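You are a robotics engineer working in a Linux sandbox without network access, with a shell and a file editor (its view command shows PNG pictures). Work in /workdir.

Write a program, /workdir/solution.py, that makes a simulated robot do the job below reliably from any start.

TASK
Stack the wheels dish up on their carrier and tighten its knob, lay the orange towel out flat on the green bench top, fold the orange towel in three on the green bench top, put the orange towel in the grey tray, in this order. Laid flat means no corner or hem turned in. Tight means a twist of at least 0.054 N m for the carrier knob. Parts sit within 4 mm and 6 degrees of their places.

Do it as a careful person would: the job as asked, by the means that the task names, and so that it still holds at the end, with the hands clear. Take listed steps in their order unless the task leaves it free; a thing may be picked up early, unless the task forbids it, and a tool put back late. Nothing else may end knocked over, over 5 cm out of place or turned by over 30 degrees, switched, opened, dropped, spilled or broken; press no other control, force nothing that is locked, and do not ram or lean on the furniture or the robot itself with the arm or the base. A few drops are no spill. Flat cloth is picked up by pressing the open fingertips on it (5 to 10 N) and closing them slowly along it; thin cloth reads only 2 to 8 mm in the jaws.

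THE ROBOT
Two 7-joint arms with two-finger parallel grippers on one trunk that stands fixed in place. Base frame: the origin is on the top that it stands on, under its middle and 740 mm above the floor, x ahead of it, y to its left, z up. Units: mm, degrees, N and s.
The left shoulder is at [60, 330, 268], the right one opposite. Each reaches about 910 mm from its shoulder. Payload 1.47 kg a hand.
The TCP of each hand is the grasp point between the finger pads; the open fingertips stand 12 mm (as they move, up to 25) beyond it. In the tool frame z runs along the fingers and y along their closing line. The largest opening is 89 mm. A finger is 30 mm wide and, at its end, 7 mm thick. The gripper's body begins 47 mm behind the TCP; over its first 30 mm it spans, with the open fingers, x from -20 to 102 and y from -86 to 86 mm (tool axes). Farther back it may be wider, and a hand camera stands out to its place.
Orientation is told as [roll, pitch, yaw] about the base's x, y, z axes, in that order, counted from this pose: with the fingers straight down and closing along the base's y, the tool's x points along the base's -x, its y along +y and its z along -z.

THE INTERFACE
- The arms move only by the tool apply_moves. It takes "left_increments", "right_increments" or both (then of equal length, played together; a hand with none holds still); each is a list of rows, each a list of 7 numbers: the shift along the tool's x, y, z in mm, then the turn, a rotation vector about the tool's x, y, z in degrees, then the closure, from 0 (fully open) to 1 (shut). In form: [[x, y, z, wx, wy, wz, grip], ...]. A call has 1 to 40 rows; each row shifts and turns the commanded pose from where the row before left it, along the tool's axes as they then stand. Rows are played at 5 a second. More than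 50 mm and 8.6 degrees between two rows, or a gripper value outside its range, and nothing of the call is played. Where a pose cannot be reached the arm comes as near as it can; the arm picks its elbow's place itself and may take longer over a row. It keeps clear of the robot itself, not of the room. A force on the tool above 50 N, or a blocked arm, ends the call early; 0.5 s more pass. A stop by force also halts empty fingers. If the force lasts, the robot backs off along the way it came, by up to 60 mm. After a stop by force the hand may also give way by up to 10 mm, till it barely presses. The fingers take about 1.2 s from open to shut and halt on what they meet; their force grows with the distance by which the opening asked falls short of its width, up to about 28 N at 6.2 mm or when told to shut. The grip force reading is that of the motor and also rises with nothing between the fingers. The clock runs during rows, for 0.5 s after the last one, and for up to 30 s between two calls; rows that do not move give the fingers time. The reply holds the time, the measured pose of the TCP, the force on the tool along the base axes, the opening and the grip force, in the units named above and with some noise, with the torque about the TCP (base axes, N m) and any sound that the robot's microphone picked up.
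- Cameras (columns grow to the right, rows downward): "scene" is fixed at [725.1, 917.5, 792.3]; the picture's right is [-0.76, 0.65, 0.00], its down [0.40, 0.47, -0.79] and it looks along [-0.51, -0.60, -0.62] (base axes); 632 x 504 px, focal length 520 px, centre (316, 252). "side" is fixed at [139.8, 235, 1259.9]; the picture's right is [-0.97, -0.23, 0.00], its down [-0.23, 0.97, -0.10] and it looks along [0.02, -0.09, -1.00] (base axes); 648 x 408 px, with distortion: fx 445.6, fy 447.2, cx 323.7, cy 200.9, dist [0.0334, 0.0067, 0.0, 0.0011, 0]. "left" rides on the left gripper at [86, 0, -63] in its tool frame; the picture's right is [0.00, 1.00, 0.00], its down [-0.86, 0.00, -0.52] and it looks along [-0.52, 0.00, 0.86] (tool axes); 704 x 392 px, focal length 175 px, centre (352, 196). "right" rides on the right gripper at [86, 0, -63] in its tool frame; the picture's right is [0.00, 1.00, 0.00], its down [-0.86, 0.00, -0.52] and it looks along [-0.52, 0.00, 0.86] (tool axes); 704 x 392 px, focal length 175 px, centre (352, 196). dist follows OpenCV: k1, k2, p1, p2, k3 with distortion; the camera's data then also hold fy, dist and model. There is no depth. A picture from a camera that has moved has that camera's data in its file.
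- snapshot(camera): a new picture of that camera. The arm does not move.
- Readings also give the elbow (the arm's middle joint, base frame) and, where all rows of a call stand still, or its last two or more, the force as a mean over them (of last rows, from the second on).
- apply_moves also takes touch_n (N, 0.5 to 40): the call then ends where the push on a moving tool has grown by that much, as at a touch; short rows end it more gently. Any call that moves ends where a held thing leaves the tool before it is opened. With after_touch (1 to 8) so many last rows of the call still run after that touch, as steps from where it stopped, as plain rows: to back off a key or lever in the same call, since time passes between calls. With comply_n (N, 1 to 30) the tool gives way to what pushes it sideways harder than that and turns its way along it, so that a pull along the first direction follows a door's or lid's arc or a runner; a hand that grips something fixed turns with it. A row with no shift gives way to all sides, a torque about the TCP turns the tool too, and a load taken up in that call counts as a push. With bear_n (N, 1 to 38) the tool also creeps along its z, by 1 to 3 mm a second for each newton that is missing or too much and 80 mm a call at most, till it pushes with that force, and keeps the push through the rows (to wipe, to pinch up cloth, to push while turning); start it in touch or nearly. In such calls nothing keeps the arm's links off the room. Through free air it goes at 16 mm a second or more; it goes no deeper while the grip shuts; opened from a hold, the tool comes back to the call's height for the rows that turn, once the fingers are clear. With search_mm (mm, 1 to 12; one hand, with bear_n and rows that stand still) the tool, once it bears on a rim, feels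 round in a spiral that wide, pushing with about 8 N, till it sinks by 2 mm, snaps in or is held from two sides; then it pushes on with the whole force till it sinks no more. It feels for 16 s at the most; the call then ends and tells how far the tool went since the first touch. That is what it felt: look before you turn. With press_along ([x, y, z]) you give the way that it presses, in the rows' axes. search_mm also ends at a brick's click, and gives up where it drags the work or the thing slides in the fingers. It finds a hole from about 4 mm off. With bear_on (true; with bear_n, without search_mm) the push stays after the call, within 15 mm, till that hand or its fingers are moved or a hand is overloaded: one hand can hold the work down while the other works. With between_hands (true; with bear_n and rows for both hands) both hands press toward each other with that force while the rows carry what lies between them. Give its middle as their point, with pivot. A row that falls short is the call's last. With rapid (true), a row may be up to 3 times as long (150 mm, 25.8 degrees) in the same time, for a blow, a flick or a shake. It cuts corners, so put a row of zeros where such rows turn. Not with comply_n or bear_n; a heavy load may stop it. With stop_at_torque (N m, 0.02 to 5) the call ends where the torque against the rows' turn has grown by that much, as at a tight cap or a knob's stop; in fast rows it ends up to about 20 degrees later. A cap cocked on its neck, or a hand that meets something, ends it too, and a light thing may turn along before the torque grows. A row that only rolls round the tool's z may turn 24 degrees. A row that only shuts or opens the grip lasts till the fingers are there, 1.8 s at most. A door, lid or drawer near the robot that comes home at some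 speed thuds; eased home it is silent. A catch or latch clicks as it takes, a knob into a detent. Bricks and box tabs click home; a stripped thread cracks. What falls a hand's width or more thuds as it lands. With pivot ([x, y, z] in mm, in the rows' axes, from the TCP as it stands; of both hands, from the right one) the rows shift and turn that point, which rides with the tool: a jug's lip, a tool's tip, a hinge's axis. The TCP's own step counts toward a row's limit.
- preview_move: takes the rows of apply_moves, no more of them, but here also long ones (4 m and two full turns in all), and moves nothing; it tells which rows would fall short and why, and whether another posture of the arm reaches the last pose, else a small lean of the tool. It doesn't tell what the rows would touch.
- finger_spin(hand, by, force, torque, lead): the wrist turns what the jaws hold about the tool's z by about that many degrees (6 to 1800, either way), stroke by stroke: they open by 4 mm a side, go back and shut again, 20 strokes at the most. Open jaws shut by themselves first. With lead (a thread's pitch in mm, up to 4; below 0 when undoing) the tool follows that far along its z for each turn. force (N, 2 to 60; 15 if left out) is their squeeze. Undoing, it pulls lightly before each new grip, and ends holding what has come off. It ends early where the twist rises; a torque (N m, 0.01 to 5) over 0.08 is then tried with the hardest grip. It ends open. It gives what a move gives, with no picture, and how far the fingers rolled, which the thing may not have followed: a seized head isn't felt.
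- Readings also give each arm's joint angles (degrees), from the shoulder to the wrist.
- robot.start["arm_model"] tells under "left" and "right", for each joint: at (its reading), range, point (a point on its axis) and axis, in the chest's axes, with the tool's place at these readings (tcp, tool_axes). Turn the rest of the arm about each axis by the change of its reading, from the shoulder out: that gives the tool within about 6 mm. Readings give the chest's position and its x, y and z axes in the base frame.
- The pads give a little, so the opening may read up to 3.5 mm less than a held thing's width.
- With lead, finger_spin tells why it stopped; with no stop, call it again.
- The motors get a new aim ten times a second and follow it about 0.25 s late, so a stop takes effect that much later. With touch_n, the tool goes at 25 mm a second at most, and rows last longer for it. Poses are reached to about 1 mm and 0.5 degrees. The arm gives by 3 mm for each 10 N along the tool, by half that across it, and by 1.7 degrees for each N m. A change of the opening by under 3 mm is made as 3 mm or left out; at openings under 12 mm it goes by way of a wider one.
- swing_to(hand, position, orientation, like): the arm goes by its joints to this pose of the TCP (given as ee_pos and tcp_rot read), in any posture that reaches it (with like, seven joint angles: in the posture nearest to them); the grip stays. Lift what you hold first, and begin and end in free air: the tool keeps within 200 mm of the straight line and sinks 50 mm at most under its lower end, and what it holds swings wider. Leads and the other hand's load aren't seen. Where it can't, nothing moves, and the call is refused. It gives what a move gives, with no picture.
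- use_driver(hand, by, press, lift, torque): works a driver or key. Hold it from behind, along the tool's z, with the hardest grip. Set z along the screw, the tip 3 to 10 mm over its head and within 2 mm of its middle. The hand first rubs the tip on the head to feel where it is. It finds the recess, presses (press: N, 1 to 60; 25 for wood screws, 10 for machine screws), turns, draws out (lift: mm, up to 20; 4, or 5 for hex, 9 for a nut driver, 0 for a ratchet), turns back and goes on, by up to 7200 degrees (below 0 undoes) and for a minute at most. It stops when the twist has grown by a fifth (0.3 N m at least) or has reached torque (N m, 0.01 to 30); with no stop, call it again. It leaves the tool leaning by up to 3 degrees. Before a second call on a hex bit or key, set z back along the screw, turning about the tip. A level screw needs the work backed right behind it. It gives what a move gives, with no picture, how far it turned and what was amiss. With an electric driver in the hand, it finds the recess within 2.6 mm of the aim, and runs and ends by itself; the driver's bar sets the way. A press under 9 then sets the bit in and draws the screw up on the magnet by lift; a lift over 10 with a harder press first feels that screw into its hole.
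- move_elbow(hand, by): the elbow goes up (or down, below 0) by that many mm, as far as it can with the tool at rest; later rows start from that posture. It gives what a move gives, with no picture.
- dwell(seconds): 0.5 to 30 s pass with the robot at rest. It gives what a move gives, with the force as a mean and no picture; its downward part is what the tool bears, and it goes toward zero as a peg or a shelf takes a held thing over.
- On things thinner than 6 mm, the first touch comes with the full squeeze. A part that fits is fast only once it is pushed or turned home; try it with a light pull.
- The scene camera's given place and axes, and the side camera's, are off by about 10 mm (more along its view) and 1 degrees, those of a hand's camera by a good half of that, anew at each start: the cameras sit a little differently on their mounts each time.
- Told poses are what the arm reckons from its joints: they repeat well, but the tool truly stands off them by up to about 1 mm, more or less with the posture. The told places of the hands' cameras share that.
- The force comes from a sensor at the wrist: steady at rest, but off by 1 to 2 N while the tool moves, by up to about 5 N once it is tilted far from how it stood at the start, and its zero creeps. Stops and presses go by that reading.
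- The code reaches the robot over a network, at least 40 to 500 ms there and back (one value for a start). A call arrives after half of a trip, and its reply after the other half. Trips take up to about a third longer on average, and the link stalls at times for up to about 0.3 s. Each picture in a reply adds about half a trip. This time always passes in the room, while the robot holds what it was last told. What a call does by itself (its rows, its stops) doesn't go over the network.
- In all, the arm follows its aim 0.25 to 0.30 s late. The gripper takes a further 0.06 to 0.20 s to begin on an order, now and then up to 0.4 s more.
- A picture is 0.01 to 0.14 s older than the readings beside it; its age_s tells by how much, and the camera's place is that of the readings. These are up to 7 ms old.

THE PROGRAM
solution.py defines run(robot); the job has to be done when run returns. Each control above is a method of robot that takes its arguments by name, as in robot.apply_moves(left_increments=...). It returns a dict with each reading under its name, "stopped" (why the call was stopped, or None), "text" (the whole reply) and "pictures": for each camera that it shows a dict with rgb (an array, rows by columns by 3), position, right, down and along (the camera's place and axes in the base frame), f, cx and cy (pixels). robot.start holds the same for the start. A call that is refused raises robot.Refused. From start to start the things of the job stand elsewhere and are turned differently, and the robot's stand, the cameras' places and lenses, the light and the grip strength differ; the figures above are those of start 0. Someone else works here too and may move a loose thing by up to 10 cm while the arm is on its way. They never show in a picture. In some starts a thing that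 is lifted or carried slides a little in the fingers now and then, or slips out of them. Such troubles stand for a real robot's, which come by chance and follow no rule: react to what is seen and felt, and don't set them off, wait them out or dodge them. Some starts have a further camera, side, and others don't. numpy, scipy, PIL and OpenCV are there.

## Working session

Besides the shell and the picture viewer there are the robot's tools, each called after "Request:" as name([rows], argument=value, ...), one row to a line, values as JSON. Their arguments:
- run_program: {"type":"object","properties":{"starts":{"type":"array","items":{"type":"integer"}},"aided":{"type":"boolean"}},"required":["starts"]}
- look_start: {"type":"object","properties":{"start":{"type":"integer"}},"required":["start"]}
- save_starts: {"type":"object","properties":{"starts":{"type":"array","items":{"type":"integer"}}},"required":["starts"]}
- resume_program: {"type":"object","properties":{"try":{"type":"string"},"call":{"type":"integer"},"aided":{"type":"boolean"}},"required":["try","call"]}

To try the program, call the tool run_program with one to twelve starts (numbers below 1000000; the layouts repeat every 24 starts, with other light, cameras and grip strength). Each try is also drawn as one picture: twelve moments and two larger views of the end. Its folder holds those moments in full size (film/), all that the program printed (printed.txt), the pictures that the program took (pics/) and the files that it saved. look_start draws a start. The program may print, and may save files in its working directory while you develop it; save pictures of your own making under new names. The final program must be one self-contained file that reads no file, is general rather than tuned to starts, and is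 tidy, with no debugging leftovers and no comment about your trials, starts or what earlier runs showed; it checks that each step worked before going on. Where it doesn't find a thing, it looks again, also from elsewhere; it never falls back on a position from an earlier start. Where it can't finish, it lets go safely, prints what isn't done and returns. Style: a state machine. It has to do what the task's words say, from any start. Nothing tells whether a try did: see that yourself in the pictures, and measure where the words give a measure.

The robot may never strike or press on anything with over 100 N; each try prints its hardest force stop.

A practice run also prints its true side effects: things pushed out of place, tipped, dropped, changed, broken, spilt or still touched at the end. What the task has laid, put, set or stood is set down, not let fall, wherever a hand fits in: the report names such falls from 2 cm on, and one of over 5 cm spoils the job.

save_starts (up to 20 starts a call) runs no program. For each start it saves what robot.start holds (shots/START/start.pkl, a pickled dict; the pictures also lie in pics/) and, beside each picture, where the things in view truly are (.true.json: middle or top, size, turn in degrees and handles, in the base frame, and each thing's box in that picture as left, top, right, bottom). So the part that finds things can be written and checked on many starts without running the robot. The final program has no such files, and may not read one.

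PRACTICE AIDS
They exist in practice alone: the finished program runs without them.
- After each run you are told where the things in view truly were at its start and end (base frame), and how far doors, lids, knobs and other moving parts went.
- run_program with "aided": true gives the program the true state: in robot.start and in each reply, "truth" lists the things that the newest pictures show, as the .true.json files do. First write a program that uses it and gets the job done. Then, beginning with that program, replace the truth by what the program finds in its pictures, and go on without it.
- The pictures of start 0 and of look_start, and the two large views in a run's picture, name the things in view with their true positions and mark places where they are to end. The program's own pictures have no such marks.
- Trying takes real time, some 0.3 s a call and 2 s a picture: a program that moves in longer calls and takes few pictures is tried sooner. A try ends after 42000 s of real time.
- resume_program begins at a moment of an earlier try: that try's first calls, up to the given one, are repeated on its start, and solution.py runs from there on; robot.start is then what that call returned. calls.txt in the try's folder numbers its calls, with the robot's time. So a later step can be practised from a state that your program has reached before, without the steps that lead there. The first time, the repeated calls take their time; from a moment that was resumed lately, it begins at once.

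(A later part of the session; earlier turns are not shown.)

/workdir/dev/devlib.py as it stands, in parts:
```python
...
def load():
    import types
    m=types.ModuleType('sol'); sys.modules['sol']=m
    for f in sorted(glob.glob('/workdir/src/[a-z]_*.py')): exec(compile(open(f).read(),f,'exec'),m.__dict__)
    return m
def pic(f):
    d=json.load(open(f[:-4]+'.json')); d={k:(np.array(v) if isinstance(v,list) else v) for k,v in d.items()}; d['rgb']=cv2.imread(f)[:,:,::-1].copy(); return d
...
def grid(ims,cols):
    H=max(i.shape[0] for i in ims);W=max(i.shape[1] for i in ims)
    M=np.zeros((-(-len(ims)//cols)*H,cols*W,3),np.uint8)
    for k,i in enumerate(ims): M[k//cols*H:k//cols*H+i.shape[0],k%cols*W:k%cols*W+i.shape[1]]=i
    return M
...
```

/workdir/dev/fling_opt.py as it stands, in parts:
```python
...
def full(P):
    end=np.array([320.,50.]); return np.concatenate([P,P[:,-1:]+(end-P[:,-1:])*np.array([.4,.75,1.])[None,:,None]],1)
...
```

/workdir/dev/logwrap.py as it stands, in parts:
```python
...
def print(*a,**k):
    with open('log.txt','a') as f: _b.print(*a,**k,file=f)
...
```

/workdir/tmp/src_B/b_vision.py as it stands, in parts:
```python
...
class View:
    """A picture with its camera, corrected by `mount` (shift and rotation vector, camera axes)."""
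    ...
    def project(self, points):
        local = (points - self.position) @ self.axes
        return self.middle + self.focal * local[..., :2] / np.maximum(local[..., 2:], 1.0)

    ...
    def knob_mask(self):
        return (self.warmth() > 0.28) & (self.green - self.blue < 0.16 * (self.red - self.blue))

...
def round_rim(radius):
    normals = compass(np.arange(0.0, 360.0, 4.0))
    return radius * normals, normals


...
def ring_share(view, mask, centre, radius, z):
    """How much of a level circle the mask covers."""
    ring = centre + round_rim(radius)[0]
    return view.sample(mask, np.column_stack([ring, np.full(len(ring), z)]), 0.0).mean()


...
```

Request:
run_program(starts=[42,43,44,45,46,47,48,49,50,51,52,53])

```text
start 42: the program ran to its end; ended at 993 s after 565 calls; force stops 0; side effects: none; picture: runs/054_start42/film.png
truly, at the start (base frame, mm): wheel carrier middle [250.0, 306.0, 64.0], turned 151.0 degrees; dish wheel middle [448.0, 382.0, 13.0], turned 97.0 degrees; dish wheel middle [445.0, 555.0, 13.0], turned 169.0 degrees; dish wheel middle [417.0, 466.0, 13.0], turned -106.0 degrees; dish wheel middle [151.0, 604.0, 13.0], turned -32.0 degrees; carrier knob middle [154.0, 419.0, 9.0], turned -125.0 degrees; orange towel middle [358.0, 129.0, 13.0], its own corners [[251.0, 24.0, 1.0], [254.0, 136.0, 1.0], [518.0, 213.0, 1.0], [425.0, 101.0, 26.0]], 42% lying open; green bench top top [180.0, 180.0, 0.0], turned 90.0 degrees; grey tray top [264.0, -128.0, 4.0], turned 94.0 degrees; grey tray middle [264.0, -128.0, 13.0], turned 94.0 degrees
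truly, at the end (base frame, mm): wheel carrier middle [249.0, 308.0, 64.0], turned 145.0 degrees; dish wheel middle [250.0, 308.0, 53.0], turned 90.0 degrees; dish wheel middle [250.0, 308.0, 79.0], turned -170.0 degrees; dish wheel middle [250.0, 308.0, 27.0], turned 166.0 degrees; dish wheel middle [250.0, 308.0, 105.0], turned -79.0 degrees; carrier knob middle [249.0, 308.0, 126.0], turned 88.0 degrees; orange towel middle [357.0, 129.0, 13.0], its own corners [[250.0, 24.0, 1.0], [254.0, 136.0, 1.0], [518.0, 213.0, 1.0], [425.0, 101.0, 26.0]], 42% lying open; green bench top top [180.0, 180.0, 0.0], turned 90.0 degrees; grey tray top [264.0, -128.0, 4.0], turned 94.0 degrees
CHECK_CARRIER: the knob is not in view
CHECK_CARRIER: the knob is not in view
PICK_PART: the knob is not where it was
CHECK_CARRIER: the knob is not in view
CHECK_CARRIER: the knob is not in view
CHECK_CARRIER: the knob is not in view
CHECK_CARRIER: the knob is not in view
CHECK_CARRIER: the knob is not in view
PICK_PART: the knob is not where it was
CHECK_CARRIER: the knob is not in view
CHECK_CARRIER: the knob is not in view
PICK_PART: the knob is not where it was
CHECK_CARRIER: the knob is not in view
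CHECK_CARRIER: the knob is not in view
PICK_PART: the knob is not where it was
CHECK_CARRIER: the knob is not in view
CHECK_CARRIER: the knob is not in view
PICK_PART: the right arm fell short of its goal
CHECK_CARRIER: the knob is not in view
CHECK_CARRIER: the knob is not in view
CHECK_CARRIER: the knob is not in view
Not done: tighten the knob, lay the towel out flat, fold the towel in three, put the towel in the tray

start 43: the program ran to its end; ended at 601 s after 308 calls; force stops 0; side effects: none; picture: runs/054_start43/film.png
truly, at the start (base frame, mm): wheel carrier middle [271.0, 59.0, 64.0], turned 132.0 degrees; dish wheel middle [511.0, 117.0, 13.0], turned 156.0 degrees; dish wheel middle [313.0, 324.0, 13.0], turned 135.0 degrees; dish wheel middle [115.0, 223.0, 13.0], turned 29.0 degrees; dish wheel middle [400.0, 27.0, 13.0], turned 126.0 degrees; carrier knob middle [215.0, 162.0, 9.0], turned -162.0 degrees; orange towel middle [361.0, -149.0, 16.0], its own corners [[301.0, -225.0, 1.0], [275.0, -125.0, 1.0], [490.0, -141.0, 2.0], [407.0, -275.0, 1.0]], 40% lying open; green bench top top [180.0, -120.0, 0.0], turned 90.0 degrees; grey tray top [245.0, -521.0, 4.0], turned 95.0 degrees; grey tray middle [245.0, -521.0, 13.0], turned 95.0 degrees
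truly, at the end (base frame, mm): wheel carrier middle [271.0, 61.0, 64.0], turned 106.0 degrees; dish wheel middle [270.0, 61.0, 53.0], turned 130.0 degrees; dish wheel middle [271.0, 61.0, 79.0], turned 109.0 degrees; dish wheel middle [271.0, 61.0, 105.0], turned 4.0 degrees; dish wheel middle [271.0, 61.0, 27.0], turned 99.0 degrees; carrier knob middle [271.0, 61.0, 126.0], turned 54.0 degrees; orange towel middle [234.0, -526.0, 8.0], its own corners [[96.0, -489.0, 5.0], [346.0, -455.0, 5.0], [362.0, -562.0, 13.0], [128.0, -603.0, 6.0]], 34% lying open; green bench top top [180.0, -120.0, 0.0], turned 90.0 degrees; grey tray top [245.0, -521.0, 4.0], turned 95.0 degrees; grey tray middle [245.0, -521.0, 13.0], turned 95.0 degrees
The job is done.

start 44: the program ran to its end; ended at 540 s after 249 calls; force stops 0; side effects: none; picture: runs/054_start44/film.png
truly, at the start (base frame, mm): wheel carrier middle [283.0, -87.0, 64.0], turned -120.0 degrees; dish wheel middle [422.0, 129.0, 13.0], turned -97.0 degrees; dish wheel middle [448.0, 43.0, 13.0], turned 88.0 degrees; dish wheel middle [146.0, 140.0, 13.0], turned -23.0 degrees; dish wheel middle [323.0, 104.0, 13.0], turned 103.0 degrees; carrier knob middle [101.0, 20.0, 9.0], turned -136.0 degrees; orange towel middle [378.0, -252.0, 13.0], its own corners [[321.0, -336.0, 1.0], [268.0, -236.0, 1.0], [533.0, -182.0, 1.0], [501.0, -351.0, 1.0]], 42% lying open; green bench top top [180.0, -220.0, 0.0], turned 90.0 degrees; grey tray top [196.0, -594.0, 4.0], turned 100.0 degrees; grey tray middle [196.0, -594.0, 13.0], turned 100.0 degrees
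truly, at the end (base frame, mm): wheel carrier middle [283.0, -87.0, 64.0], turned -120.0 degrees; dish wheel middle [283.0, -87.0, 79.0], turned -96.0 degrees; dish wheel middle [282.0, -87.0, 53.0], turned 88.0 degrees; dish wheel middle [283.0, -87.0, 105.0], turned -24.0 degrees; dish wheel middle [283.0, -87.0, 27.0], turned 103.0 degrees; carrier knob middle [283.0, -87.0, 126.0], turned -28.0 degrees; orange towel middle [193.0, -592.0, 9.0], its own corners [[59.0, -573.0, 10.0], [298.0, -511.0, 12.0], [332.0, -589.0, 5.0], [100.0, -670.0, 5.0]], 35% lying open; green bench top top [180.0, -220.0, 0.0], turned 90.0 degrees; grey tray top [187.0, -598.0, 4.0], turned 100.0 degrees; grey tray middle [187.0, -598.0, 13.0], turned 100.0 degrees
The job is done.

start 45: the program ran to its end; ended at 550 s after 276 calls; force stops 0; side effects: none; picture: runs/054_start45/film.png
truly, at the start (base frame, mm): wheel carrier middle [412.0, -75.0, 64.0], turned 165.0 degrees; dish wheel middle [479.0, 43.0, 13.0], turned 90.0 degrees; dish wheel middle [447.0, 214.0, 13.0], turned -72.0 degrees; dish wheel middle [291.0, 55.0, 13.0], turned -85.0 degrees; dish wheel middle [111.0, -83.0, 13.0], turned 75.0 degrees; carrier knob middle [320.0, -21.0, 9.0], turned 97.0 degrees; orange towel middle [303.0, -241.0, 17.0], its own corners [[263.0, -342.0, 1.0], [238.0, -252.0, 1.0], [449.0, -151.0, 1.0], [405.0, -342.0, 1.0]], 40% lying open; green bench top top [180.0, -220.0, 0.0], turned 90.0 degrees; grey tray top [243.0, -595.0, 4.0], turned 84.0 degrees; grey tray middle [243.0, -595.0, 13.0], turned 84.0 degrees
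truly, at the end (base frame, mm): wheel carrier middle [411.0, -74.0, 64.0], turned 138.0 degrees; dish wheel middle [411.0, -74.0, 53.0], turned 155.0 degrees; dish wheel middle [411.0, -74.0, 79.0], turned -100.0 degrees; dish wheel middle [411.0, -74.0, 27.0], turned -113.0 degrees; dish wheel middle [411.0, -74.0, 105.0], turned 48.0 degrees; carrier knob middle [411.0, -74.0, 126.0], turned 162.0 degrees; orange towel middle [250.0, -597.0, 8.0], its own corners [[375.0, -654.0, 19.0], [123.0, -644.0, 17.0], [139.0, -531.0, 9.0], [385.0, -563.0, 7.0]], 34% lying open; green bench top top [180.0, -220.0, 0.0], turned 90.0 degrees; grey tray top [243.0, -595.0, 4.0], turned 84.0 degrees; grey tray middle [243.0, -595.0, 13.0], turned 84.0 degrees
The job is done.

start 46: the program ran to its end; ended at 714 s after 318 calls; force stops 0; side effects: none; picture: runs/054_start46/film.png
truly, at the start (base frame, mm): wheel carrier middle [185.0, -87.0, 64.0], turned -65.0 degrees; dish wheel middle [480.0, -83.0, 13.0], turned -130.0 degrees; dish wheel middle [423.0, 107.0, 13.0], turned -108.0 degrees; dish wheel middle [408.0, 199.0, 13.0], turned -29.0 degrees; dish wheel middle [255.0, 61.0, 13.0], turned -36.0 degrees; carrier knob middle [235.0, 157.0, 9.0], turned -33.0 degrees; orange towel middle [288.0, -288.0, 18.0], its own corners [[284.0, -375.0, 1.0], [210.0, -294.0, 1.0], [425.0, -273.0, 1.0], [296.0, -369.0, 1.0]], 32% lying open; green bench top top [180.0, -220.0, 0.0], turned 90.0 degrees; grey tray top [209.0, -617.0, 4.0], turned 114.0 degrees; grey tray middle [209.0, -617.0, 13.0], turned 114.0 degrees
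truly, at the end (base frame, mm): wheel carrier middle [184.0, -86.0, 64.0], turned -98.0 degrees; dish wheel middle [184.0, -87.0, 53.0], turned -163.0 degrees; dish wheel middle [184.0, -86.0, 79.0], turned -141.0 degrees; dish wheel middle [184.0, -86.0, 105.0], turned -62.0 degrees; dish wheel middle [185.0, -86.0, 27.0], turned -40.0 degrees; carrier knob middle [184.0, -86.0, 126.0], turned -165.0 degrees; orange towel middle [201.0, -619.0, 8.0], its own corners [[69.0, -632.0, 17.0], [292.0, -519.0, 13.0], [331.0, -625.0, 5.0], [94.0, -715.0, 8.0]], 35% lying open; green bench top top [180.0, -220.0, 0.0], turned 90.0 degrees; grey tray top [209.0, -617.0, 4.0], turned 114.0 degrees; grey tray middle [209.0, -617.0, 13.0], turned 114.0 degrees
BRING_OVER_ROD: stopped in row 10 (left hand): the held thing left the tool; the commanded pose is now the measured one
The job is done.

start 47: the program ran to its end; ended at 788 s after 343 calls; force stops 0; side effects: none; picture: runs/054_start47/film.png
truly, at the start (base frame, mm): wheel carrier middle [118.0, 176.0, 64.0], turned 93.0 degrees; dish wheel middle [257.0, -140.0, 13.0], turned 48.0 degrees; dish wheel middle [383.0, 76.0, 13.0], turned -136.0 degrees; dish wheel middle [282.0, 43.0, 13.0], turned 57.0 degrees; dish wheel middle [14.0, -101.0, 13.0], turned 69.0 degrees; carrier knob middle [281.0, 154.0, 9.0], turned 21.0 degrees; orange towel middle [283.0, -354.0, 18.0], its own corners [[208.0, -446.0, 1.0], [181.0, -374.0, 1.0], [421.0, -229.0, 1.0], [399.0, -445.0, 1.0]], 41% lying open; green bench top top [130.0, -270.0, 0.0], turned 90.0 degrees; grey tray top [227.0, -609.0, 4.0], turned 109.0 degrees; grey tray middle [227.0, -609.0, 13.0], turned 109.0 degrees
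truly, at the end (base frame, mm): wheel carrier middle [119.0, 176.0, 64.0], turned 89.0 degrees; dish wheel middle [119.0, 176.0, 79.0], turned 44.0 degrees; dish wheel middle [119.0, 176.0, 53.0], turned -140.0 degrees; dish wheel middle [119.0, 176.0, 27.0], turned 53.0 degrees; dish wheel middle [119.0, 176.0, 105.0], turned 78.0 degrees; carrier knob middle [119.0, 176.0, 126.0], turned 126.0 degrees; orange towel middle [246.0, -598.0, 8.0], its own corners [[378.0, -617.0, 5.0], [137.0, -684.0, 17.0], [109.0, -577.0, 5.0], [357.0, -514.0, 5.0]], 34% lying open; green bench top top [130.0, -270.0, 0.0], turned 90.0 degrees; grey tray top [227.0, -609.0, 4.0], turned 109.0 degrees; grey tray middle [227.0, -609.0, 13.0], turned 109.0 degrees
The job is done.

start 48: the program ran to its end; ended at 521 s after 274 calls; force stops 0; side effects: none; picture: runs/054_start48/film.png
truly, at the start (base frame, mm): wheel carrier middle [357.0, 259.0, 64.0], turned -33.0 degrees; dish wheel middle [477.0, 326.0, 13.0], turned -72.0 degrees; dish wheel middle [444.0, 480.0, 13.0], turned -39.0 degrees; dish wheel middle [180.0, 527.0, 13.0], turned -99.0 degrees; dish wheel middle [217.0, 365.0, 13.0], turned -43.0 degrees; carrier knob middle [368.0, 480.0, 9.0], turned 125.0 degrees; orange towel middle [328.0, -2.0, 16.0], its own corners [[314.0, -66.0, 1.0], [235.0, -38.0, 1.0], [436.0, 109.0, 1.0], [444.0, -60.0, 22.0]], 34% lying open; green bench top top [180.0, 80.0, 0.0], turned 90.0 degrees; grey tray top [319.0, -248.0, 4.0], turned 117.0 degrees; grey tray middle [319.0, -248.0, 13.0], turned 117.0 degrees
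truly, at the end (base frame, mm): wheel carrier middle [345.0, 336.0, 64.0], turned -61.0 degrees; dish wheel middle [345.0, 336.0, 27.0], turned -88.0 degrees; dish wheel middle [345.0, 335.0, 79.0], turned -67.0 degrees; dish wheel middle [345.0, 336.0, 105.0], turned -126.0 degrees; dish wheel middle [346.0, 336.0, 53.0], turned -71.0 degrees; carrier knob middle [345.0, 336.0, 126.0], turned -134.0 degrees; orange towel middle [302.0, -262.0, 9.0], its own corners [[176.0, -276.0, 16.0], [380.0, -156.0, 15.0], [437.0, -223.0, 5.0], [232.0, -367.0, 5.0]], 35% lying open; green bench top top [180.0, 80.0, 0.0], turned 90.0 degrees; grey tray top [297.0, -264.0, 4.0], turned 117.0 degrees
The job is done.

start 49: the program ran to its end; ended at 589 s after 254 calls; force stops 0; side effects: none; picture: runs/054_start49/film.png
truly, at the start (base frame, mm): wheel carrier middle [231.0, -99.0, 64.0], turned -47.0 degrees; dish wheel middle [333.0, 155.0, 13.0], turned 85.0 degrees; dish wheel middle [434.0, 123.0, 13.0], turned -82.0 degrees; dish wheel middle [215.0, 229.0, 13.0], turned -97.0 degrees; dish wheel middle [295.0, 25.0, 13.0], turned 66.0 degrees; carrier knob middle [103.0, 29.0, 9.0], turned -46.0 degrees; orange towel middle [263.0, -284.0, 16.0], its own corners [[250.0, -377.0, 1.0], [193.0, -308.0, 1.0], [409.0, -216.0, 1.0], [299.0, -373.0, 1.0]], 32% lying open; green bench top top [180.0, -220.0, 0.0], turned 90.0 degrees; grey tray top [206.0, -526.0, 4.0], turned 98.0 degrees; grey tray middle [206.0, -526.0, 13.0], turned 98.0 degrees
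truly, at the end (base frame, mm): wheel carrier middle [231.0, -98.0, 64.0], turned -55.0 degrees; dish wheel middle [231.0, -97.0, 53.0], turned 78.0 degrees; dish wheel middle [231.0, -97.0, 79.0], turned -89.0 degrees; dish wheel middle [231.0, -97.0, 105.0], turned -105.0 degrees; dish wheel middle [231.0, -97.0, 27.0], turned 58.0 degrees; carrier knob middle [231.0, -98.0, 126.0], turned 48.0 degrees; orange towel middle [219.0, -513.0, 9.0], its own corners [[87.0, -487.0, 22.0], [332.0, -445.0, 11.0], [344.0, -550.0, 5.0], [88.0, -556.0, 5.0]], 34% lying open; green bench top top [180.0, -220.0, 0.0], turned 90.0 degrees; grey tray top [224.0, -522.0, 4.0], turned 98.0 degrees; grey tray middle [224.0, -522.0, 13.0], turned 98.0 degrees
The job is done.

start 50: the program ran to its end; ended at 546 s after 285 calls; force stops 0; side effects: none; picture: runs/054_start50/film.png
truly, at the start (base frame, mm): wheel carrier middle [387.0, -47.0, 64.0], turned 82.0 degrees; dish wheel middle [108.0, -89.0, 13.0], turned -41.0 degrees; dish wheel middle [446.0, 171.0, 13.0], turned -5.0 degrees; dish wheel middle [131.0, 227.0, 13.0], turned -3.0 degrees; dish wheel middle [239.0, 14.0, 13.0], turned -43.0 degrees; carrier knob middle [147.0, 54.0, 9.0], turned 6.0 degrees; orange towel middle [294.0, -280.0, 18.0], its own corners [[283.0, -377.0, 1.0], [204.0, -323.0, 1.0], [411.0, -152.0, 1.0], [433.0, -330.0, 1.0]], 37% lying open; green bench top top [180.0, -220.0, 0.0], turned 90.0 degrees; grey tray top [219.0, -614.0, 4.0], turned 71.0 degrees; grey tray middle [219.0, -614.0, 13.0], turned 71.0 degrees
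truly, at the end (base frame, mm): wheel carrier middle [387.0, -47.0, 64.0], turned 67.0 degrees; dish wheel middle [388.0, -47.0, 79.0], turned -55.0 degrees; dish wheel middle [388.0, -47.0, 53.0], turned -16.0 degrees; dish wheel middle [388.0, -47.0, 105.0], turned -19.0 degrees; dish wheel middle [387.0, -47.0, 27.0], turned -92.0 degrees; carrier knob middle [387.0, -47.0, 126.0], turned -138.0 degrees; orange towel middle [227.0, -625.0, 8.0], its own corners [[310.0, -690.0, 5.0], [94.0, -666.0, 5.0], [130.0, -532.0, 5.0], [360.0, -596.0, 8.0]], 35% lying open; green bench top top [180.0, -220.0, 0.0], turned 90.0 degrees; grey tray top [219.0, -614.0, 4.0], turned 71.0 degrees; grey tray middle [219.0, -614.0, 13.0], turned 71.0 degrees
The job is done.

start 51: the program ran to its end; ended at 1007 s after 489 calls; force stops 0; side effects: none; picture: runs/054_start51/film.png
truly, at the start (base frame, mm): wheel carrier middle [136.0, 75.0, 64.0], turned 125.0 degrees; dish wheel middle [290.0, -54.0, 13.0], turned -165.0 degrees; dish wheel middle [440.0, 162.0, 13.0], turned 128.0 degrees; dish wheel middle [336.0, 91.0, 13.0], turned -127.0 degrees; dish wheel middle [218.0, 235.0, 13.0], turned -35.0 degrees; carrier knob middle [103.0, -84.0, 9.0], turned 60.0 degrees; orange towel middle [332.0, -292.0, 14.0], its own corners [[269.0, -350.0, 1.0], [234.0, -283.0, 1.0], [490.0, -277.0, 3.0], [382.0, -424.0, 1.0]], 42% lying open; green bench top top [180.0, -220.0, 0.0], turned 90.0 degrees; grey tray top [286.0, -557.0, 4.0], turned 69.0 degrees; grey tray middle [286.0, -557.0, 13.0], turned 69.0 degrees
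truly, at the end (base frame, mm): wheel carrier middle [136.0, 74.0, 64.0], turned 82.0 degrees; dish wheel middle [137.0, 73.0, 79.0], turned -144.0 degrees; dish wheel middle [136.0, 74.0, 105.0], turned 66.0 degrees; dish wheel middle [137.0, 73.0, 53.0], turned -158.0 degrees; dish wheel middle [137.0, 74.0, 27.0], turned -62.0 degrees; carrier knob middle [136.0, 74.0, 126.0], turned 176.0 degrees; orange towel middle [304.0, -565.0, 9.0], its own corners [[410.0, -642.0, 5.0], [171.0, -554.0, 5.0], [204.0, -469.0, 14.0], [437.0, -556.0, 14.0]], 34% lying open; green bench top top [180.0, -220.0, 0.0], turned 90.0 degrees; grey tray top [311.0, -572.0, 4.0], turned 69.0 degrees; grey tray middle [311.0, -572.0, 13.0], turned 69.0 degrees
BRING_OVER_ROD: stopped in row 8 (right hand): the held thing left the tool; the commanded pose is now the measured one
BRING_OVER_ROD: stopped in row 10 (right hand): the held thing left the tool; the commanded pose is now the measured one
The job is done.

start 52: the program ran to its end; ended at 789 s after 360 calls; force stops 0; side effects: none; picture: runs/054_start52/film.png
truly, at the start (base frame, mm): wheel carrier middle [255.0, -54.0, 64.0], turned 163.0 degrees; dish wheel middle [375.0, -88.0, 13.0], turned 176.0 degrees; dish wheel middle [414.0, 238.0, 13.0], turned 67.0 degrees; dish wheel middle [114.0, -20.0, 13.0], turned 115.0 degrees; dish wheel middle [382.0, 45.0, 13.0], turned 124.0 degrees; carrier knob middle [497.0, 39.0, 9.0], turned 114.0 degrees; orange towel middle [309.0, -283.0, 18.0], its own corners [[263.0, -345.0, 1.0], [210.0, -261.0, 1.0], [409.0, -270.0, 1.0], [319.0, -315.0, 6.0]], 30% lying open; green bench top top [180.0, -220.0, 0.0], turned 90.0 degrees; grey tray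 top [194.0, -545.0, 4.0], turned 95.0 degrees; grey tray middle [194.0, -545.0, 13.0], turned 95.0 degrees
truly, at the end (base frame, mm): wheel carrier middle [256.0, -53.0, 64.0], turned 145.0 degrees; dish wheel middle [256.0, -54.0, 27.0], turned 158.0 degrees; dish wheel middle [256.0, -54.0, 79.0], turned 49.0 degrees; dish wheel middle [256.0, -53.0, 105.0], turned 97.0 degrees; dish wheel middle [255.0, -53.0, 53.0], turned 105.0 degrees; carrier knob middle [256.0, -53.0, 126.0], turned -124.0 degrees; orange towel middle [191.0, -541.0, 9.0], its own corners [[300.0, -583.0, 5.0], [63.0, -608.0, 5.0], [69.0, -490.0, 5.0], [317.0, -477.0, 13.0]], 36% lying open; green bench top top [180.0, -220.0, 0.0], turned 90.0 degrees; grey tray top [194.0, -545.0, 4.0], turned 95.0 degrees; grey tray middle [194.0, -545.0, 13.0], turned 95.0 degrees
LIFT_TOWEL: the left arm fell short of its goal
The job is done.

start 53: the program ran to its end; ended at 928 s after 445 calls; force stops 0; side effects: none; picture: runs/054_start53/film.png
truly, at the start (base frame, mm): wheel carrier middle [421.0, 409.0, 64.0], turned -72.0 degrees; dish wheel middle [337.0, 256.0, 13.0], turned 129.0 degrees; dish wheel middle [221.0, 279.0, 13.0], turned 64.0 degrees; dish wheel middle [182.0, 510.0, 13.0], turned 72.0 degrees; dish wheel middle [312.0, 375.0, 13.0], turned -167.0 degrees; carrier knob middle [88.0, 449.0, 9.0], turned -161.0 degrees; orange towel middle [314.0, 24.0, 16.0], its own corners [[259.0, -72.0, 1.0], [225.0, 41.0, 1.0], [433.0, 25.0, 2.0], [372.0, -93.0, 12.0]], 36% lying open; green bench top top [180.0, 80.0, 0.0], turned 90.0 degrees; grey tray top [326.0, -213.0, 4.0], turned 78.0 degrees; grey tray middle [326.0, -213.0, 13.0], turned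 78.0 degrees
truly, at the end (base frame, mm): wheel carrier middle [420.0, 410.0, 64.0], turned -73.0 degrees; dish wheel middle [421.0, 410.0, 27.0], turned 112.0 degrees; dish wheel middle [420.0, 410.0, 105.0], turned 64.0 degrees; dish wheel middle [420.0, 410.0, 79.0], turned 72.0 degrees; dish wheel middle [420.0, 409.0, 53.0], turned -169.0 degrees; carrier knob middle [420.0, 410.0, 126.0], turned -7.0 degrees; orange towel middle [318.0, -215.0, 8.0], its own corners [[458.0, -187.0, 5.0], [210.0, -143.0, 6.0], [182.0, -244.0, 12.0], [432.0, -287.0, 21.0]], 34% lying open; green bench top top [180.0, 80.0, 0.0], turned 90.0 degrees; grey tray top [311.0, -213.0, 4.0], turned 78.0 degrees
BRING_OVER_ROD: stopped in row 7 (left hand): the held thing left the tool; the commanded pose is now the measured one
FOLD_TOWEL: stopped in row 23 (right hand): the held thing left the tool; the commanded pose is now the measured one
The job is done.
```

```bash
cd /workdir; grep -n "finger_spin" runs/054_start42/calls.txt | head; grep -n "finger_spin" -A8 runs/054_start42/calls.txt | cut -c1-140 | head -14; ls runs/054_start42/pics/*.png | wc -l; sed -n 1,140p src/b_vision.py
```

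```text
241:241 401.7 s finger_spin
241:241 401.7 s finger_spin
242-242 403.3 s apply_moves
243-243 404.6 s apply_moves
244-244 404.7 s snapshot
245-245 406.4 s dwell
246-246 408.6 s apply_moves
247-247 410.1 s apply_moves
248-248 415.3 s apply_moves
249-249 417.8 s swing_to
154


# ------------------------------------------------------------------------------------ vision

BENCH_TINT = np.array([0.83, 1.0, 0.78], np.float32)  # red, green and blue, under neutral light
BLUR = 0.8  # pixels by which the mask of a bright thing reaches beyond it
STRAY_LEVEL = 35.0  # about that of the hub of a wheel that has fallen on its edge or onto something


def balanced(image):
    """The image without its camera's colour cast, going by the green bench top."""
    pixels = image[::3, ::3].reshape(-1, 3)
    tints = pixels[pixels[:, 1] > 50.0] / pixels[pixels[:, 1] > 50.0, 1:2]
    bench = tints[(np.abs(tints[:, 0] * tints[:, 2] - 0.62) < 0.16) & (tints[:, 0] < 1.08)]
    return image * BENCH_TINT / np.median(bench, axis=0) if len(bench) > 600 else image


class View:
    """A picture with its camera, corrected by `mount` (shift and rotation vector, camera axes)."""

    def __init__(self, picture, mount=np.zeros(6)):
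        self.picture = picture
        self.position, self.axes = mounted(*told_place(picture), mount)
        self.focal = np.array([picture["f"], picture.get("fy", picture["f"])])
        self.middle = np.array([picture["cx"], picture["cy"]]) - 0.5
        image = cv2.GaussianBlur(np.asarray(picture["rgb"], np.float32), (0, 0), 0.7)
        self.red, self.green, self.blue = cv2.split(balanced(image))

    def project(self, points):
        local = (points - self.position) @ self.axes
        return self.middle + self.focal * local[..., :2] / np.maximum(local[..., 2:], 1.0)

    def on_plane(self, pixels, z):
        """Where the rays through these pixels meet the level z, in plan."""
        flat = (np.asarray(pixels, float) - self.middle) / self.focal
        rays = flat @ self.axes[:, :2].T + self.axes[:, 2]
        return self.position[:2] + rays[..., :2] * (z - self.position[2]) / np.minimum(rays[..., 2:], -1e-3)

    def sample(self, image, points, outside=np.nan):
        pixels = np.clip(self.project(points), -1e4, 1e4).astype(np.float32)
        grid = pixels.reshape(pixels.shape[0], -1, 2)
        values = cv2.remap(np.asarray(image, np.float32), grid, None, cv2.INTER_LINEAR, borderValue=outside)
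        return values.reshape(pixels.shape[:-1])

    def shows(self, points):
        """Whether the points lie within the picture and clear of the hand's own fingers."""
        column, row = np.moveaxis(self.project(points), -1, 0)
        aside, below = np.abs(column - self.middle[0]) / self.focal[0], (row - self.middle[1]) / self.focal[1]
        inside = (np.minimum(column, row) > 2) & (column < self.red.shape[1] - 3) & (row < self.red.shape[0] - 3)
        return inside & ((below < 0.24) | (aside > 0.45 + below))

    def is_above(self, points):
        """Whether the camera looks down on the points steeply enough to place them well."""
        return length(points[..., :2] - self.position[:2]) < 1.7 * self.position[2]

    def greenness(self):
        return np.clip(np.minimum(2 * self.green - self.red - self.blue, 5 * (self.green - self.red)), 0, None)

    def warmth(self):
        return (self.red - self.green - 0.6 * np.maximum(self.green - self.blue, 0)) / (self.red + 15)

    def bench_mask(self):
        return (self.greenness() > 0.17 * self.green + 2) & (self.blue > 0.55 * self.green) & (self.green > 35)

    def hub_mask(self):
        return (self.blue < 0.72 * self.green - 8) & (self.green > 0.8 * self.red) & (self.green < 1.1 * self.red)

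    def knob_mask(self):
        return (self.warmth() > 0.28) & (self.green - self.blue < 0.16 * (self.red - self.blue))

    def dark_mask(self):
        return ~self.bench_mask() & ~self.towel_mask() & (self.green < 135)

    def towel_mask(self):
        return self.warmth() > 0.15


def told_place(picture):
    axes = np.column_stack([picture["right"], picture["down"], picture["along"]])
    return np.array(picture["position"], float), axes


def mounted(position, axes, mount):
    return position + axes @ mount[:3], axes @ Rotation.from_rotvec(mount[3:], degrees=True).as_matrix()


def blobs(mask, least):
    """The pixels (column, row) of each patch of the mask, the largest first."""
    _, labels, stats, _ = cv2.connectedComponentsWithStats(mask.astype(np.uint8))
    sizes = stats[1:, cv2.CC_STAT_AREA]
    return [np.argwhere(labels == index + 1)[:, ::-1] for index in np.argsort(-sizes)[:20] if sizes[index] >= least]


def level_grid(low, high, cell, z):
    x, y = np.meshgrid(np.arange(low[0], high[0], cell), np.arange(low[1], high[1], cell))
    return np.stack([x, y, np.full_like(x, z)], -1)


Fit = namedtuple("Fit", "centre angle grown share")


def round_rim(radius):
    normals = compass(np.arange(0.0, 360.0, 4.0))
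    return radius * normals, normals


def oblong_rim(long_side, short_side):
    points, normals = [], []
    for angle in (0.0, 90.0, 180.0, 270.0):
        for t in np.linspace(-0.85, 0.85, 22):
            points.append((compass(angle) + t * compass(angle + 90)) * [long_side / 2, short_side / 2])
            normals.append(compass(angle))
    return np.array(points), np.array(normals)


def fit_prism(view, feature, rim, heights, centre, angle=0.0, reach=8.0):
    """Fit the silhouette of an upright prism to where `feature` falls off most steeply outward."""
    centre, grown, share = np.array(centre[:2], float), 0.0, 0.0
    for span in (reach, reach / 2, 0.0):
        arms, normals = turned(rim[0], angle), turned(rim[1], angle)
        facing = ((view.position[:2] - centre - arms) * normals).sum(1) > 0
        points = np.column_stack([centre + arms, np.where(facing, *heights)])
        outward = np.column_stack([normals, np.zeros(len(normals))])
        per_mm = np.maximum(length(view.project(points + outward) - view.project(points)), 0.1)
        offsets = np.maximum(span, 2.5 / per_mm)[:, None] * np.linspace(-1, 1, 41)
        profile = view.sample(feature, points[:, None] + offsets[..., None] * outward[:, None])
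        fall = np.nan_to_num(profile[:, :-4] - profile[:, 4:]).clip(0)
        steepest = fall.argmax(1)
        near = np.abs(offsets[:, 2:-2] - offsets[np.arange(len(fall)), steepest + 2][:, None]) * per_mm[:, None] < 2.0
        mass = (fall - 0.5 * fall.max(1, keepdims=True)).clip(0) * near + 1e-9
        found = (mass * offsets[:, 2:-2]).sum(1) / mass.sum(1)
        slope = fall.max(1) / ((offsets[:, 4] - offsets[:, 0]) * per_mm)
        clear = slope > max(0.3 * np.percentile(slope, 75), 2.5)
        if clear.sum() < 12:
            return Fit(centre, angle, grown, 0.0)
        lever = np.radians(arms[:, 0] * normals[:, 1] - arms[:, 1] * normals[:, 0])
        terms = np.column_stack([normals, lever, np.ones(len(normals))])
        change, scale = np.zeros(4), np.maximum(0.5, 0.6 / per_mm)
        for softness in (8.0, 4.0, 2.0, 1.0, 1.0, 1.0):
            weights = clear / scale ** 2 / (1 + ((found - terms @ change) / (softness * scale)) ** 2) ** 2
```

```bash
cd /workdir; sed -n 140,328p src/b_vision.py; sed -n 151,290p src/c_cell.py; grep -c snapshot runs/054_start42/calls.txt; awk '/snapshot/{n++} $1==244{print n}' runs/054_start42/calls.txt; ls runs/054_start42/pics/ | sed -n 1,8p
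```

```text
            weights = clear / scale ** 2 / (1 + ((found - terms @ change) / (softness * scale)) ** 2) ** 2
            prior = np.diag([1e-6, 1e-6, 1e-6, 0.02 * weights.sum() + 1e-6])
            change = np.linalg.solve(terms.T * weights @ terms + prior, terms.T * weights @ found)
        centre, angle, grown = centre + change[:2], angle + change[2], change[3]
        share = np.mean(clear & (np.abs(found - terms @ change) < 1.6 * scale))
    return Fit(centre, angle, grown, share)


def fit_hub(view, centre, z=HUB_HEIGHT):
    return fit_prism(view, view.red + view.green - 1.5 * view.blue, round_rim(HUB_RADIUS), (z, z), centre, reach=6.0)


def fit_knob(view, centre, z=0.0):
    heights = (z + KNOB_NECK, z + KNOB_HEIGHT)
    return fit_prism(view, view.red - view.green, round_rim(KNOB_RADIUS), heights, centre, reach=6.0)


def fit_foot(view, centre):
    return fit_prism(view, -view.green - 2 * view.greenness(), round_rim(FOOT_RADIUS), (0.0, FOOT_HEIGHT), centre)


class Bench:
    """The outline of the green top, as far as the views show it."""

    def __init__(self, views):
        below = []
        for view in views:
            for patch in blobs(view.bench_mask(), 1500):
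                points = view.on_plane(patch, 0.0)
                below.append(points[view.is_above(points)])
        if sum(map(len, below)) < 1500:
            raise Setback("the bench top is not in view")
        points = np.concatenate(below).astype(np.float32)
        hull = cv2.convexHull(points)
        self.corners, self.area = hull[:, 0].astype(float), cv2.contourArea(hull)
        self.inward = turned(unit(np.roll(self.corners, -1, 0) - self.corners), 90.0)
        self.low, self.high = self.corners.min(0), self.corners.max(0)

    def margin(self, points):
        """How far inside the outline the points lie."""
        return (points[..., :2] @ self.inward.T - (self.corners * self.inward).sum(1)).min(-1)

    def lane(self, points, way):
        """The points' places, a centimetre apart, as they go this way until the last of them has left the top."""
        places = points + np.arange(0.0, 900.0, 10.0)[:, None, None] * compass(way)
        return places[:(self.margin(places) > 0.0).any(1).sum() + 1]


def ring_share(view, mask, centre, radius, z):
    """How much of a level circle the mask covers."""
    ring = centre + round_rim(radius)[0]
    return view.sample(mask, np.column_stack([ring, np.full(len(ring), z)]), 0.0).mean()


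def find_hubs(view, bench, z=HUB_HEIGHT):
    """Fits of the yellow hubs at this level."""
    fits = []
    for patch in blobs(view.hub_mask(), 25):
        points = view.on_plane(patch, z)
        centre = (points.min(0) + points.max(0)) / 2
        if bench.margin(centre) > -10 and 28 < np.ptp(points, axis=0).max() < 65:
            fit = fit_hub(view, centre, z)
            if fit.share > 0.6 and -2.5 < fit.grown < 3.4 and all(length(fit.centre - f.centre) > 30 for f in fits):
                fits.append(fit)
    return fits


def fit_stray(sightings, near):
    """(misfit in pixels, middle, axes) of a wheel in any attitude, from the pixels of its hub in several views."""
    ways = compass(np.arange(0.0, 360.0, 30.0)).T

    def placed(unknowns):
        return unknowns[:3], Rotation.from_rotvec([*unknowns[3:], 0.0], degrees=True).as_matrix()

    def misses(unknowns):
        (middle, axes), rows = placed(unknowns), []
        for view, pixels in sightings:
            face = middle + math.copysign(HUB_HEIGHT / 2, (view.position - middle) @ axes[:, 2]) * axes[:, 2]
            rim = view.project(face + round_rim(HUB_RADIUS)[0] @ axes[:, :2].T)
            rows.append((rim @ ways).max(0) + BLUR - (pixels @ ways).max(0))
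        return np.concatenate(rows)

    guesses = [[*near, STRAY_LEVEL, *(tilt * compass(way))] for tilt, way in product((30.0, 85.0), range(0, 360, 45))]
    best = min((least_squares(misses, guess, loss="soft_l1", max_nfev=30) for guess in guesses), key=lambda fit: fit.cost)
    return np.abs(best.fun).mean(), *placed(best.x)


def patch_middle(mask, near):
    """The pixel in the middle of the mask's patch around the given pixel; NaN where there is none."""
    whole = cv2.morphologyEx(mask.astype(np.uint8), cv2.MORPH_OPEN, np.ones((2, 2)))
    moments = [cv2.moments(cv2.convexHull(patch.astype(np.float32))) for patch in blobs(whole, 150)]
    middles = [np.array([m["m10"], m["m01"]]) / m["m00"] for m in moments if m["m00"] > 0]
    return next((middle for middle in middles if length(middle - near) < 25.0), np.full(2, np.nan))


def find_knobs(view, bench):
    fits = []
    for patch in blobs(view.knob_mask(), 15):
        points = view.on_plane(patch, KNOB_HEIGHT - 4.0)
        if bench.margin(points.mean(0)) > -10 and 18 < np.ptp(points, axis=0).max() < 75:
            fit = fit_knob(view, points.mean(0))
            red = ring_share(view, view.knob_mask(), fit.centre, 8.0, KNOB_HEIGHT - 4.0)
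            on_hub = ring_share(view, view.hub_mask(), fit.centre, 24.0, KNOB_HEIGHT)
            if fit.share > 0.45 and -4.5 < fit.grown < 2.5 and red > 0.7 and on_hub < 0.3:
                fits.append(fit)
    return fits


def wheel_topple(view, centre):
    """By how many quarter turns a wheel is off dish up: the dish is bright, its hollow back is shaded."""
    yellow = view.red + view.green - 2 * view.blue
    rim = max(ring_share(view, yellow, centre, radius, HUB_HEIGHT) for radius in (20.0, 21.0, 22.0, 23.0))
    return 0 if ring_share(view, yellow, centre, 15.0, HUB_HEIGHT) > 0.83 * rim else 2


def knob_topple(view, centre):
    """By how many quarter turns the knob is off upright, going by where its bore lies in a slanting view."""
    places = level_grid(centre - 10.0, centre + 10.1, 0.5, KNOB_HEIGHT)
    red = view.sample(view.red, places, 0.0)
    around = cv2.morphologyEx(red, cv2.MORPH_CLOSE, cv2.getStructuringElement(cv2.MORPH_ELLIPSE, (19, 19)))
    light = cv2.GaussianBlur(red / (around + 1.0), (0, 0), 2.0)
    beyond, beside = turned(places.reshape(-1, 3)[light.argmin(), :2] - centre, -bearing(centre - view.position[:2]))
    print("DEV bore", np.round([beyond, beside], 1), light.min().round(2))
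    if light.min() > 0.7 or abs(beside) > 2.0 or not -3.0 < beyond < 4.5:
        return 1
    return 2 if beyond > 0.7 else 0


def is_foot(view, fit, least_share):
    green = ring_share(view, view.bench_mask(), fit.centre, FOOT_RADIUS - 9.0, FOOT_HEIGHT / 2)
    return fit.share > least_share and -3.5 < fit.grown < 1.5 and green < 0.17 and view.shows(at_height(fit.centre, 0.0))


def count_stack(view, carrier):
    """How many wheels are on the carrier, by the level at which a hub fits over its foot."""
    misfits = [4.0]
    for count in range(1, WHEEL_COUNT + 1):
        fit = fit_hub(view, carrier, hub_level(count))
        seen = fit.share > 0.45 and ring_share(view, view.hub_mask(), fit.centre, 19.0, hub_level(count)) > 0.4
        misfits.append(0.5 * length(fit.centre - carrier) + abs(fit.grown) if seen else math.inf)
    return int(np.argmin(misfits))


def hangs_askew(view, carrier, count):
    """Whether a hub shows about where the top one of so many belongs, but not as a level circle."""
    fit = fit_hub(view, carrier, hub_level(count))
    is_there = ring_share(view, view.hub_mask(), carrier, 12.0, hub_level(count) + 5.0) > 0.6
    print("DEV hub", round(fit.share, 2), round(fit.grown, 1), length(fit.centre - carrier).round(1), is_there)
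    return is_there and (fit.share < 0.7 or fit.grown > 0.0 and fit.grown + length(fit.centre - carrier) > 3.2)


def hub_level(count):
    """Height of the top hub when so many wheels are on the carrier."""
    return FOOT_HEIGHT + (count - 1) * WHEEL_HEIGHT + HUB_HEIGHT


def shape_match(evidence, shape, cell):
    """At each cell of a plan, the mean evidence within the shape less that just around it."""
    reach = cell * math.ceil((length(np.array(shape.half)) + shape.radius + 22.0) / cell)
    gap = shape.gap(level_grid((-reach, -reach), (reach + 1, reach + 1), cell, 0.0))
    inside, around = gap < 0, (gap >= 0) & (gap < 22.0)
    return cv2.filter2D(evidence, -1, inside / inside.sum() - around / around.sum(), borderType=cv2.BORDER_CONSTANT)


def find_carriers(view, bench):
    """Fits of the carrier's dark round foot, bare or under its wheels."""
    cell = 3.0
    grid = level_grid(bench.low, bench.high, cell, 0.0)
    dark = view.dark_mask()
    covered = np.minimum(view.sample(dark, grid, 0.0), view.sample(dark, grid + [0, 0, FOOT_HEIGHT], 0.0))
    match = shape_match(covered * (bench.margin(grid) > 0), Block((0, 0), FOOT_RADIUS - 2.0, 0.0), cell)
    places = list(grid[(match == cv2.dilate(match, np.ones((15, 15)))) & (match > 0.55) & view.shows(grid)][:12])
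    places += [fit.centre for count in range(WHEEL_COUNT) for fit in find_hubs(view, bench, hub_level(count + 1))]
    fits = [fit_foot(view, place) for place in places
            if min(block.gap(place) for block in TRUNK + PEDESTALS) > FOOT_RADIUS - 10]
    return [fit for fit in fits if is_foot(view, fit, 0.57)]


def find_towels(view, bench):
    fits = []
    for patch in blobs(view.towel_mask(), 300):
        points = view.on_plane(patch, 10.0)
        points = points[bench.margin(points) > 0]
        if len(points) > len(patch) / 2 and cv2.contourArea(cv2.convexHull(points.astype(np.float32))) > 6000.0:
            fits.append(Fit(points.mean(0), 0.0, 0.0, min(len(points) / 8000.0, 1.0)))
    return fits


def tray_outline(tray):

    def survey(self):
        """Look over the whole bench, each time from other places."""
        ahead, roll = [(365.0, 0.0), (330.0, 90.0), (430.0, -45.0)][self.surveys % 3]
        self.surveys += 1
        pictures = []
        for middle in (165.0, -165.0):
            self.go({hand: np.array([ahead, middle + 285.0 * SIDE[hand], 320.0, roll * SIDE[hand], 0.0, 0.0])
                     for hand in HANDS}, opening=OPEN)
            pictures += [(hand, self.look(hand).picture) for hand in HANDS]
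        self.take_stock(pictures)
        for hand in reversed(HANDS):
            if self.wheels and not self.hand_eye.is_known(hand):
                self.calibrate(hand)
                self.take_stock(pictures)

    def take_stock(self, pictures):
        views = [View(picture, self.hand_eye.mount[hand]) for hand, picture in pictures]
        bench = Bench(views)
        if self.bench is None or bench.area > 0.97 * self.bench.area:
            self.bench = bench

        def best_first(finder):
            found = [(fit, view) for view in views for fit in finder(view, self.bench)]
            found.sort(key=lambda pair: length(pair[0].centre - pair[1].position[:2]) - 400.0 * pair[0].share)
            return [fit for fit, _ in found]

        self.carrier = next((fit.centre for fit in best_first(find_carriers)), None)
        self.knob = next((fit.centre for fit in best_first(find_knobs)), None)
        self.towel = next((fit.centre for fit in best_first(find_towels)), None)
        self.tray = next(iter(best_first(find_trays)), self.tray)
        self.wheels = far_apart(fit.centre for fit in best_first(self.loose_hubs))
        self.strays = far_apart(place for view in views for place, _ in self.stray_patches(view))

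    def loose_hubs(self, view, bench):
        """Fits of the wheels that lie level on the bench."""
        fits = find_hubs(view, bench)
        if self.carrier is None:
            return fits
        top = view.on_plane(view.project(at_height(self.carrier, hub_level(self.stacked))), HUB_HEIGHT)
        return [fit for fit in fits if length(fit.centre - top) > 35.0 and length(fit.centre - self.carrier) > FOOT_RADIUS + 18.0]

    def stray_patches(self, view):
        """(place, pixels) of the yellow patches that belong neither to a level wheel nor to the top of the stack."""
        hubs = [(wheel, HUB_HEIGHT) for wheel in self.wheels]
        hubs += [(self.carrier, hub_level(self.stacked))] * (self.stacked > 0 and self.carrier is not None)
        patches = [(view.on_plane(patch.mean(0), STRAY_LEVEL), patch) for patch in blobs(view.hub_mask(), 12)
                   if all(length(view.on_plane(patch.mean(0), z) - hub) > HUB_RADIUS for hub, z in hubs)]
        return [(place, patch) for place, patch in patches if self.bench.margin(place) > 0.0 and view.is_above(place)]

    def look_round(self, hand, place):
        """Views of the place from several sides."""
        over = within_reach(hand, np.maximum(place, (290.0, -np.inf)), 330.0, 620.0)
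        for z, roll in ((250.0, 0.0), (165.0, 110.0), (165.0, 0.0), (165.0, -110.0)):
            self.go({hand: upright_over(hand, over, z, roll)})
            yield self.look(hand)

    def calibrate(self, hand):
        for view in self.look_round(hand, min(self.wheels, key=lambda wheel: length(wheel - (380.0, 130.0 * SIDE[hand])))):
            self.hand_eye.learn(hand, view, self.loose_hubs(view, self.bench))

    def see_stray(self, near):
        """The middle and the axes of a wheel that does not lie level on the bench, or None if there is none."""
        sightings = []
        for view in self.look_round("left" if near[1] > 0.0 else "right", near):
            patches = [patch for place, patch in self.stray_patches(view) if length(place - near) < 2 * WHEEL_RADIUS]
            patches = [patch for patch in patches if len(patch) > max(60, len(patches[0]) / 3)]  # not its image in the rod
            sightings += [(view, np.concatenate(patches))] if patches else []
        if len(sightings) < 2:
            return None
        misfit, middle, axes = fit_stray(sightings, near)
        print("DEV stray", len(sightings), round(misfit, 2), middle.round(1), axes[:, 2].round(2))
        return (middle, axes) if misfit < 2.0 and length(middle[:2] - self.carrier) > 12.0 else None

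    def see_wheel(self, hand, near):
        """Where the wheel that was last seen at `near` lies now, and by how many quarter turns it has toppled."""
        view = self.look(hand)
        self.hand_eye.learn(hand, view, self.loose_hubs(view, self.bench))
        view = View(view.picture, self.hand_eye.mount[hand])
        self.wheels = [wheel for wheel in self.wheels if length(wheel - near) > 1.0]
        fresh = [fit.centre for fit in self.loose_hubs(view, self.bench) if length(fit.centre - near) < 150.0
                 and all(length(fit.centre - wheel) > WHEEL_RADIUS for wheel in self.wheels)]
        if not fresh:
            raise Setback("the wheel is not where it was")
        self.wheels.append(min(fresh, key=lambda place: length(place - near)))
        return self.wheels[-1], wheel_topple(view, self.wheels[-1])

    def see_knob(self, hand, near):
        view = self.look(hand)
        self.knob = min((fit.centre for fit in find_knobs(view, self.bench)),
                        key=lambda place: length(place - near), default=None)
        if self.knob is None:
            raise Setback("the knob is not where it was")
        quarters = knob_topple(view, self.knob)
        if quarters == 2:
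            self.knob = fit_knob(view, self.knob, -KNOB_NECK).centre
        return self.knob, quarters

    def forget(self, place):
        """Take the loose part at this place off the plan of the bench."""
        self.wheels = [wheel for wheel in self.wheels if length(wheel - place) > 1.0]
        if self.knob is not None and length(self.knob - place) < 1.0:
            self.knob = None

    def look_at_tray(self):
        """Look down on the tray and note where it stands now; returns the view."""
        if self.tray is None:
            raise Setback("the tray is not in view")
        view = self.look_down_on(oblong_corners(Oblong(*self.tray[:2], TRAY_LENGTH, TRAY_WIDTH), -40.0), 260.0)
        fits = find_trays(view, self.bench)
        if not fits:
            raise Setback("the tray is not where it was")
        self.tray = fits[0]
        return view

    def notice_moves(self, view):
        """Follow the tray and the carrier where the view shows them well away from where they stood."""
        for fit in find_trays(view, self.bench):
            if self.tray is None or (view.is_above(fit.centre)
                                     and 42.0 - 30.0 * fit.share < length(fit.centre - self.tray.centre) < 130.0):
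                print("DEV tray moved", self.tray, fit)
                self.tray = fit
        places = [fit.centre for fit in find_carriers(view, self.bench) if view.is_above(fit.centre)]
        nearest = min(places, key=lambda place: length(place - self.carrier), default=self.carrier)
        if 15.0 < length(nearest - self.carrier) < 130.0:
            print("DEV carrier moved", self.carrier, nearest)
            self.carrier = nearest

    def see_carrier(self, view):
        """Note where the carrier stands now; tell whether it is in the view."""
        fits = [fit_foot(view, self.carrier)]
        if not is_foot(view, fits[0], 0.45):
            fits = find_carriers(view, self.bench)
        if fits:
            self.carrier = min(fits, key=lambda fit: length(fit.centre - self.carrier)).centre
        return bool(fits)
150
46
000_left.json
000_left.png
000_right.json
000_right.png
000_scene.json
000_scene.png
000_side.json
000_side.png
```

```bash
cd /workdir; python3 - <<'EOF'
import sys; sys.path.insert(0,'dev')
from devlib import *
m=load()
fs=[f for f in sorted(glob.glob('runs/054_start42/pics/*.png'),key=lambda f:int(os.path.basename(f).split('_')[0])) if '/000_' not in f]
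ims=[]
for k in (45,50,55):
    f=fs[k]; v=m.View(pic(f)); c=np.array([249.,308.])
    p=v.project(np.array([*c,136.])); print(f,p,v.position,[round(float(m.ring_share(v,v.knob_mask(),c,10.,m.STACK_TOP+m.KNOB_HEIGHT+r)),2) for r in (0,8)])
    im=cv2.imread(f); x,y=p.astype(int); a=im[max(y-50,0):y+50,x-50:x+50]; b=(v.knob_mask()*255).astype(np.uint8)[max(y-50,0):y+50,x-50:x+50]
    ims+= [cv2.resize(a,None,fx=4,fy=4,interpolation=cv2.INTER_NEAREST),cv2.resize(cv2.cvtColor(b,cv2.COLOR_GRAY2BGR),None,fx=4,fy=4,interpolation=cv2.INTER_NEAREST)]
    ring=v.project(np.c_[c+m.round_rim(10.)[0],np.full(90,136.)])[::9].round().astype(int)
    print(np.c_[[ch[ring[:,1],ring[:,0]] for ch in (v.red,v.green,v.blue)]].round())
cv2.imwrite('tmp/a.png',grid(ims,4))
EOF
```

```text
runs/054_start42/pics/284_right.png [357.4 255.6] [365.4 201.4 267.4] [0.52, 0.31]
[[183. 202. 203. 182. 137. 127. 135. 143. 203. 212.]
 [ 38.  42.  45.  92. 127. 137. 134.  92.  47.  44.]
 [ 30.  31.  36.  70.  96. 104. 102.  63.  34.  35.]]
runs/054_start42/pics/305_right.png [389.  246.5] [325.9 179.5 268. ] [0.49, 0.28]
[[149. 206. 197. 153. 118. 116. 123. 168. 208. 198.]
 [ 21.  40.  72. 121. 136. 139. 139.  77.  40.  37.]
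 [ 14.  31.  54.  93. 106. 106. 107.  36.  31.  29.]]
runs/054_start42/pics/319_right.png [275.2 206.5] [363.5 324.4 268.3] [1.0, 0.49]
[[166. 162. 166. 176. 187. 192. 203. 203. 199. 181.]
 [ 33.  33.  33.  36.  48.  55.  42.  42.  43.  39.]
 [ 29.  25.  27.  28.  42.  49.  36.  33.  35.  33.]]
```

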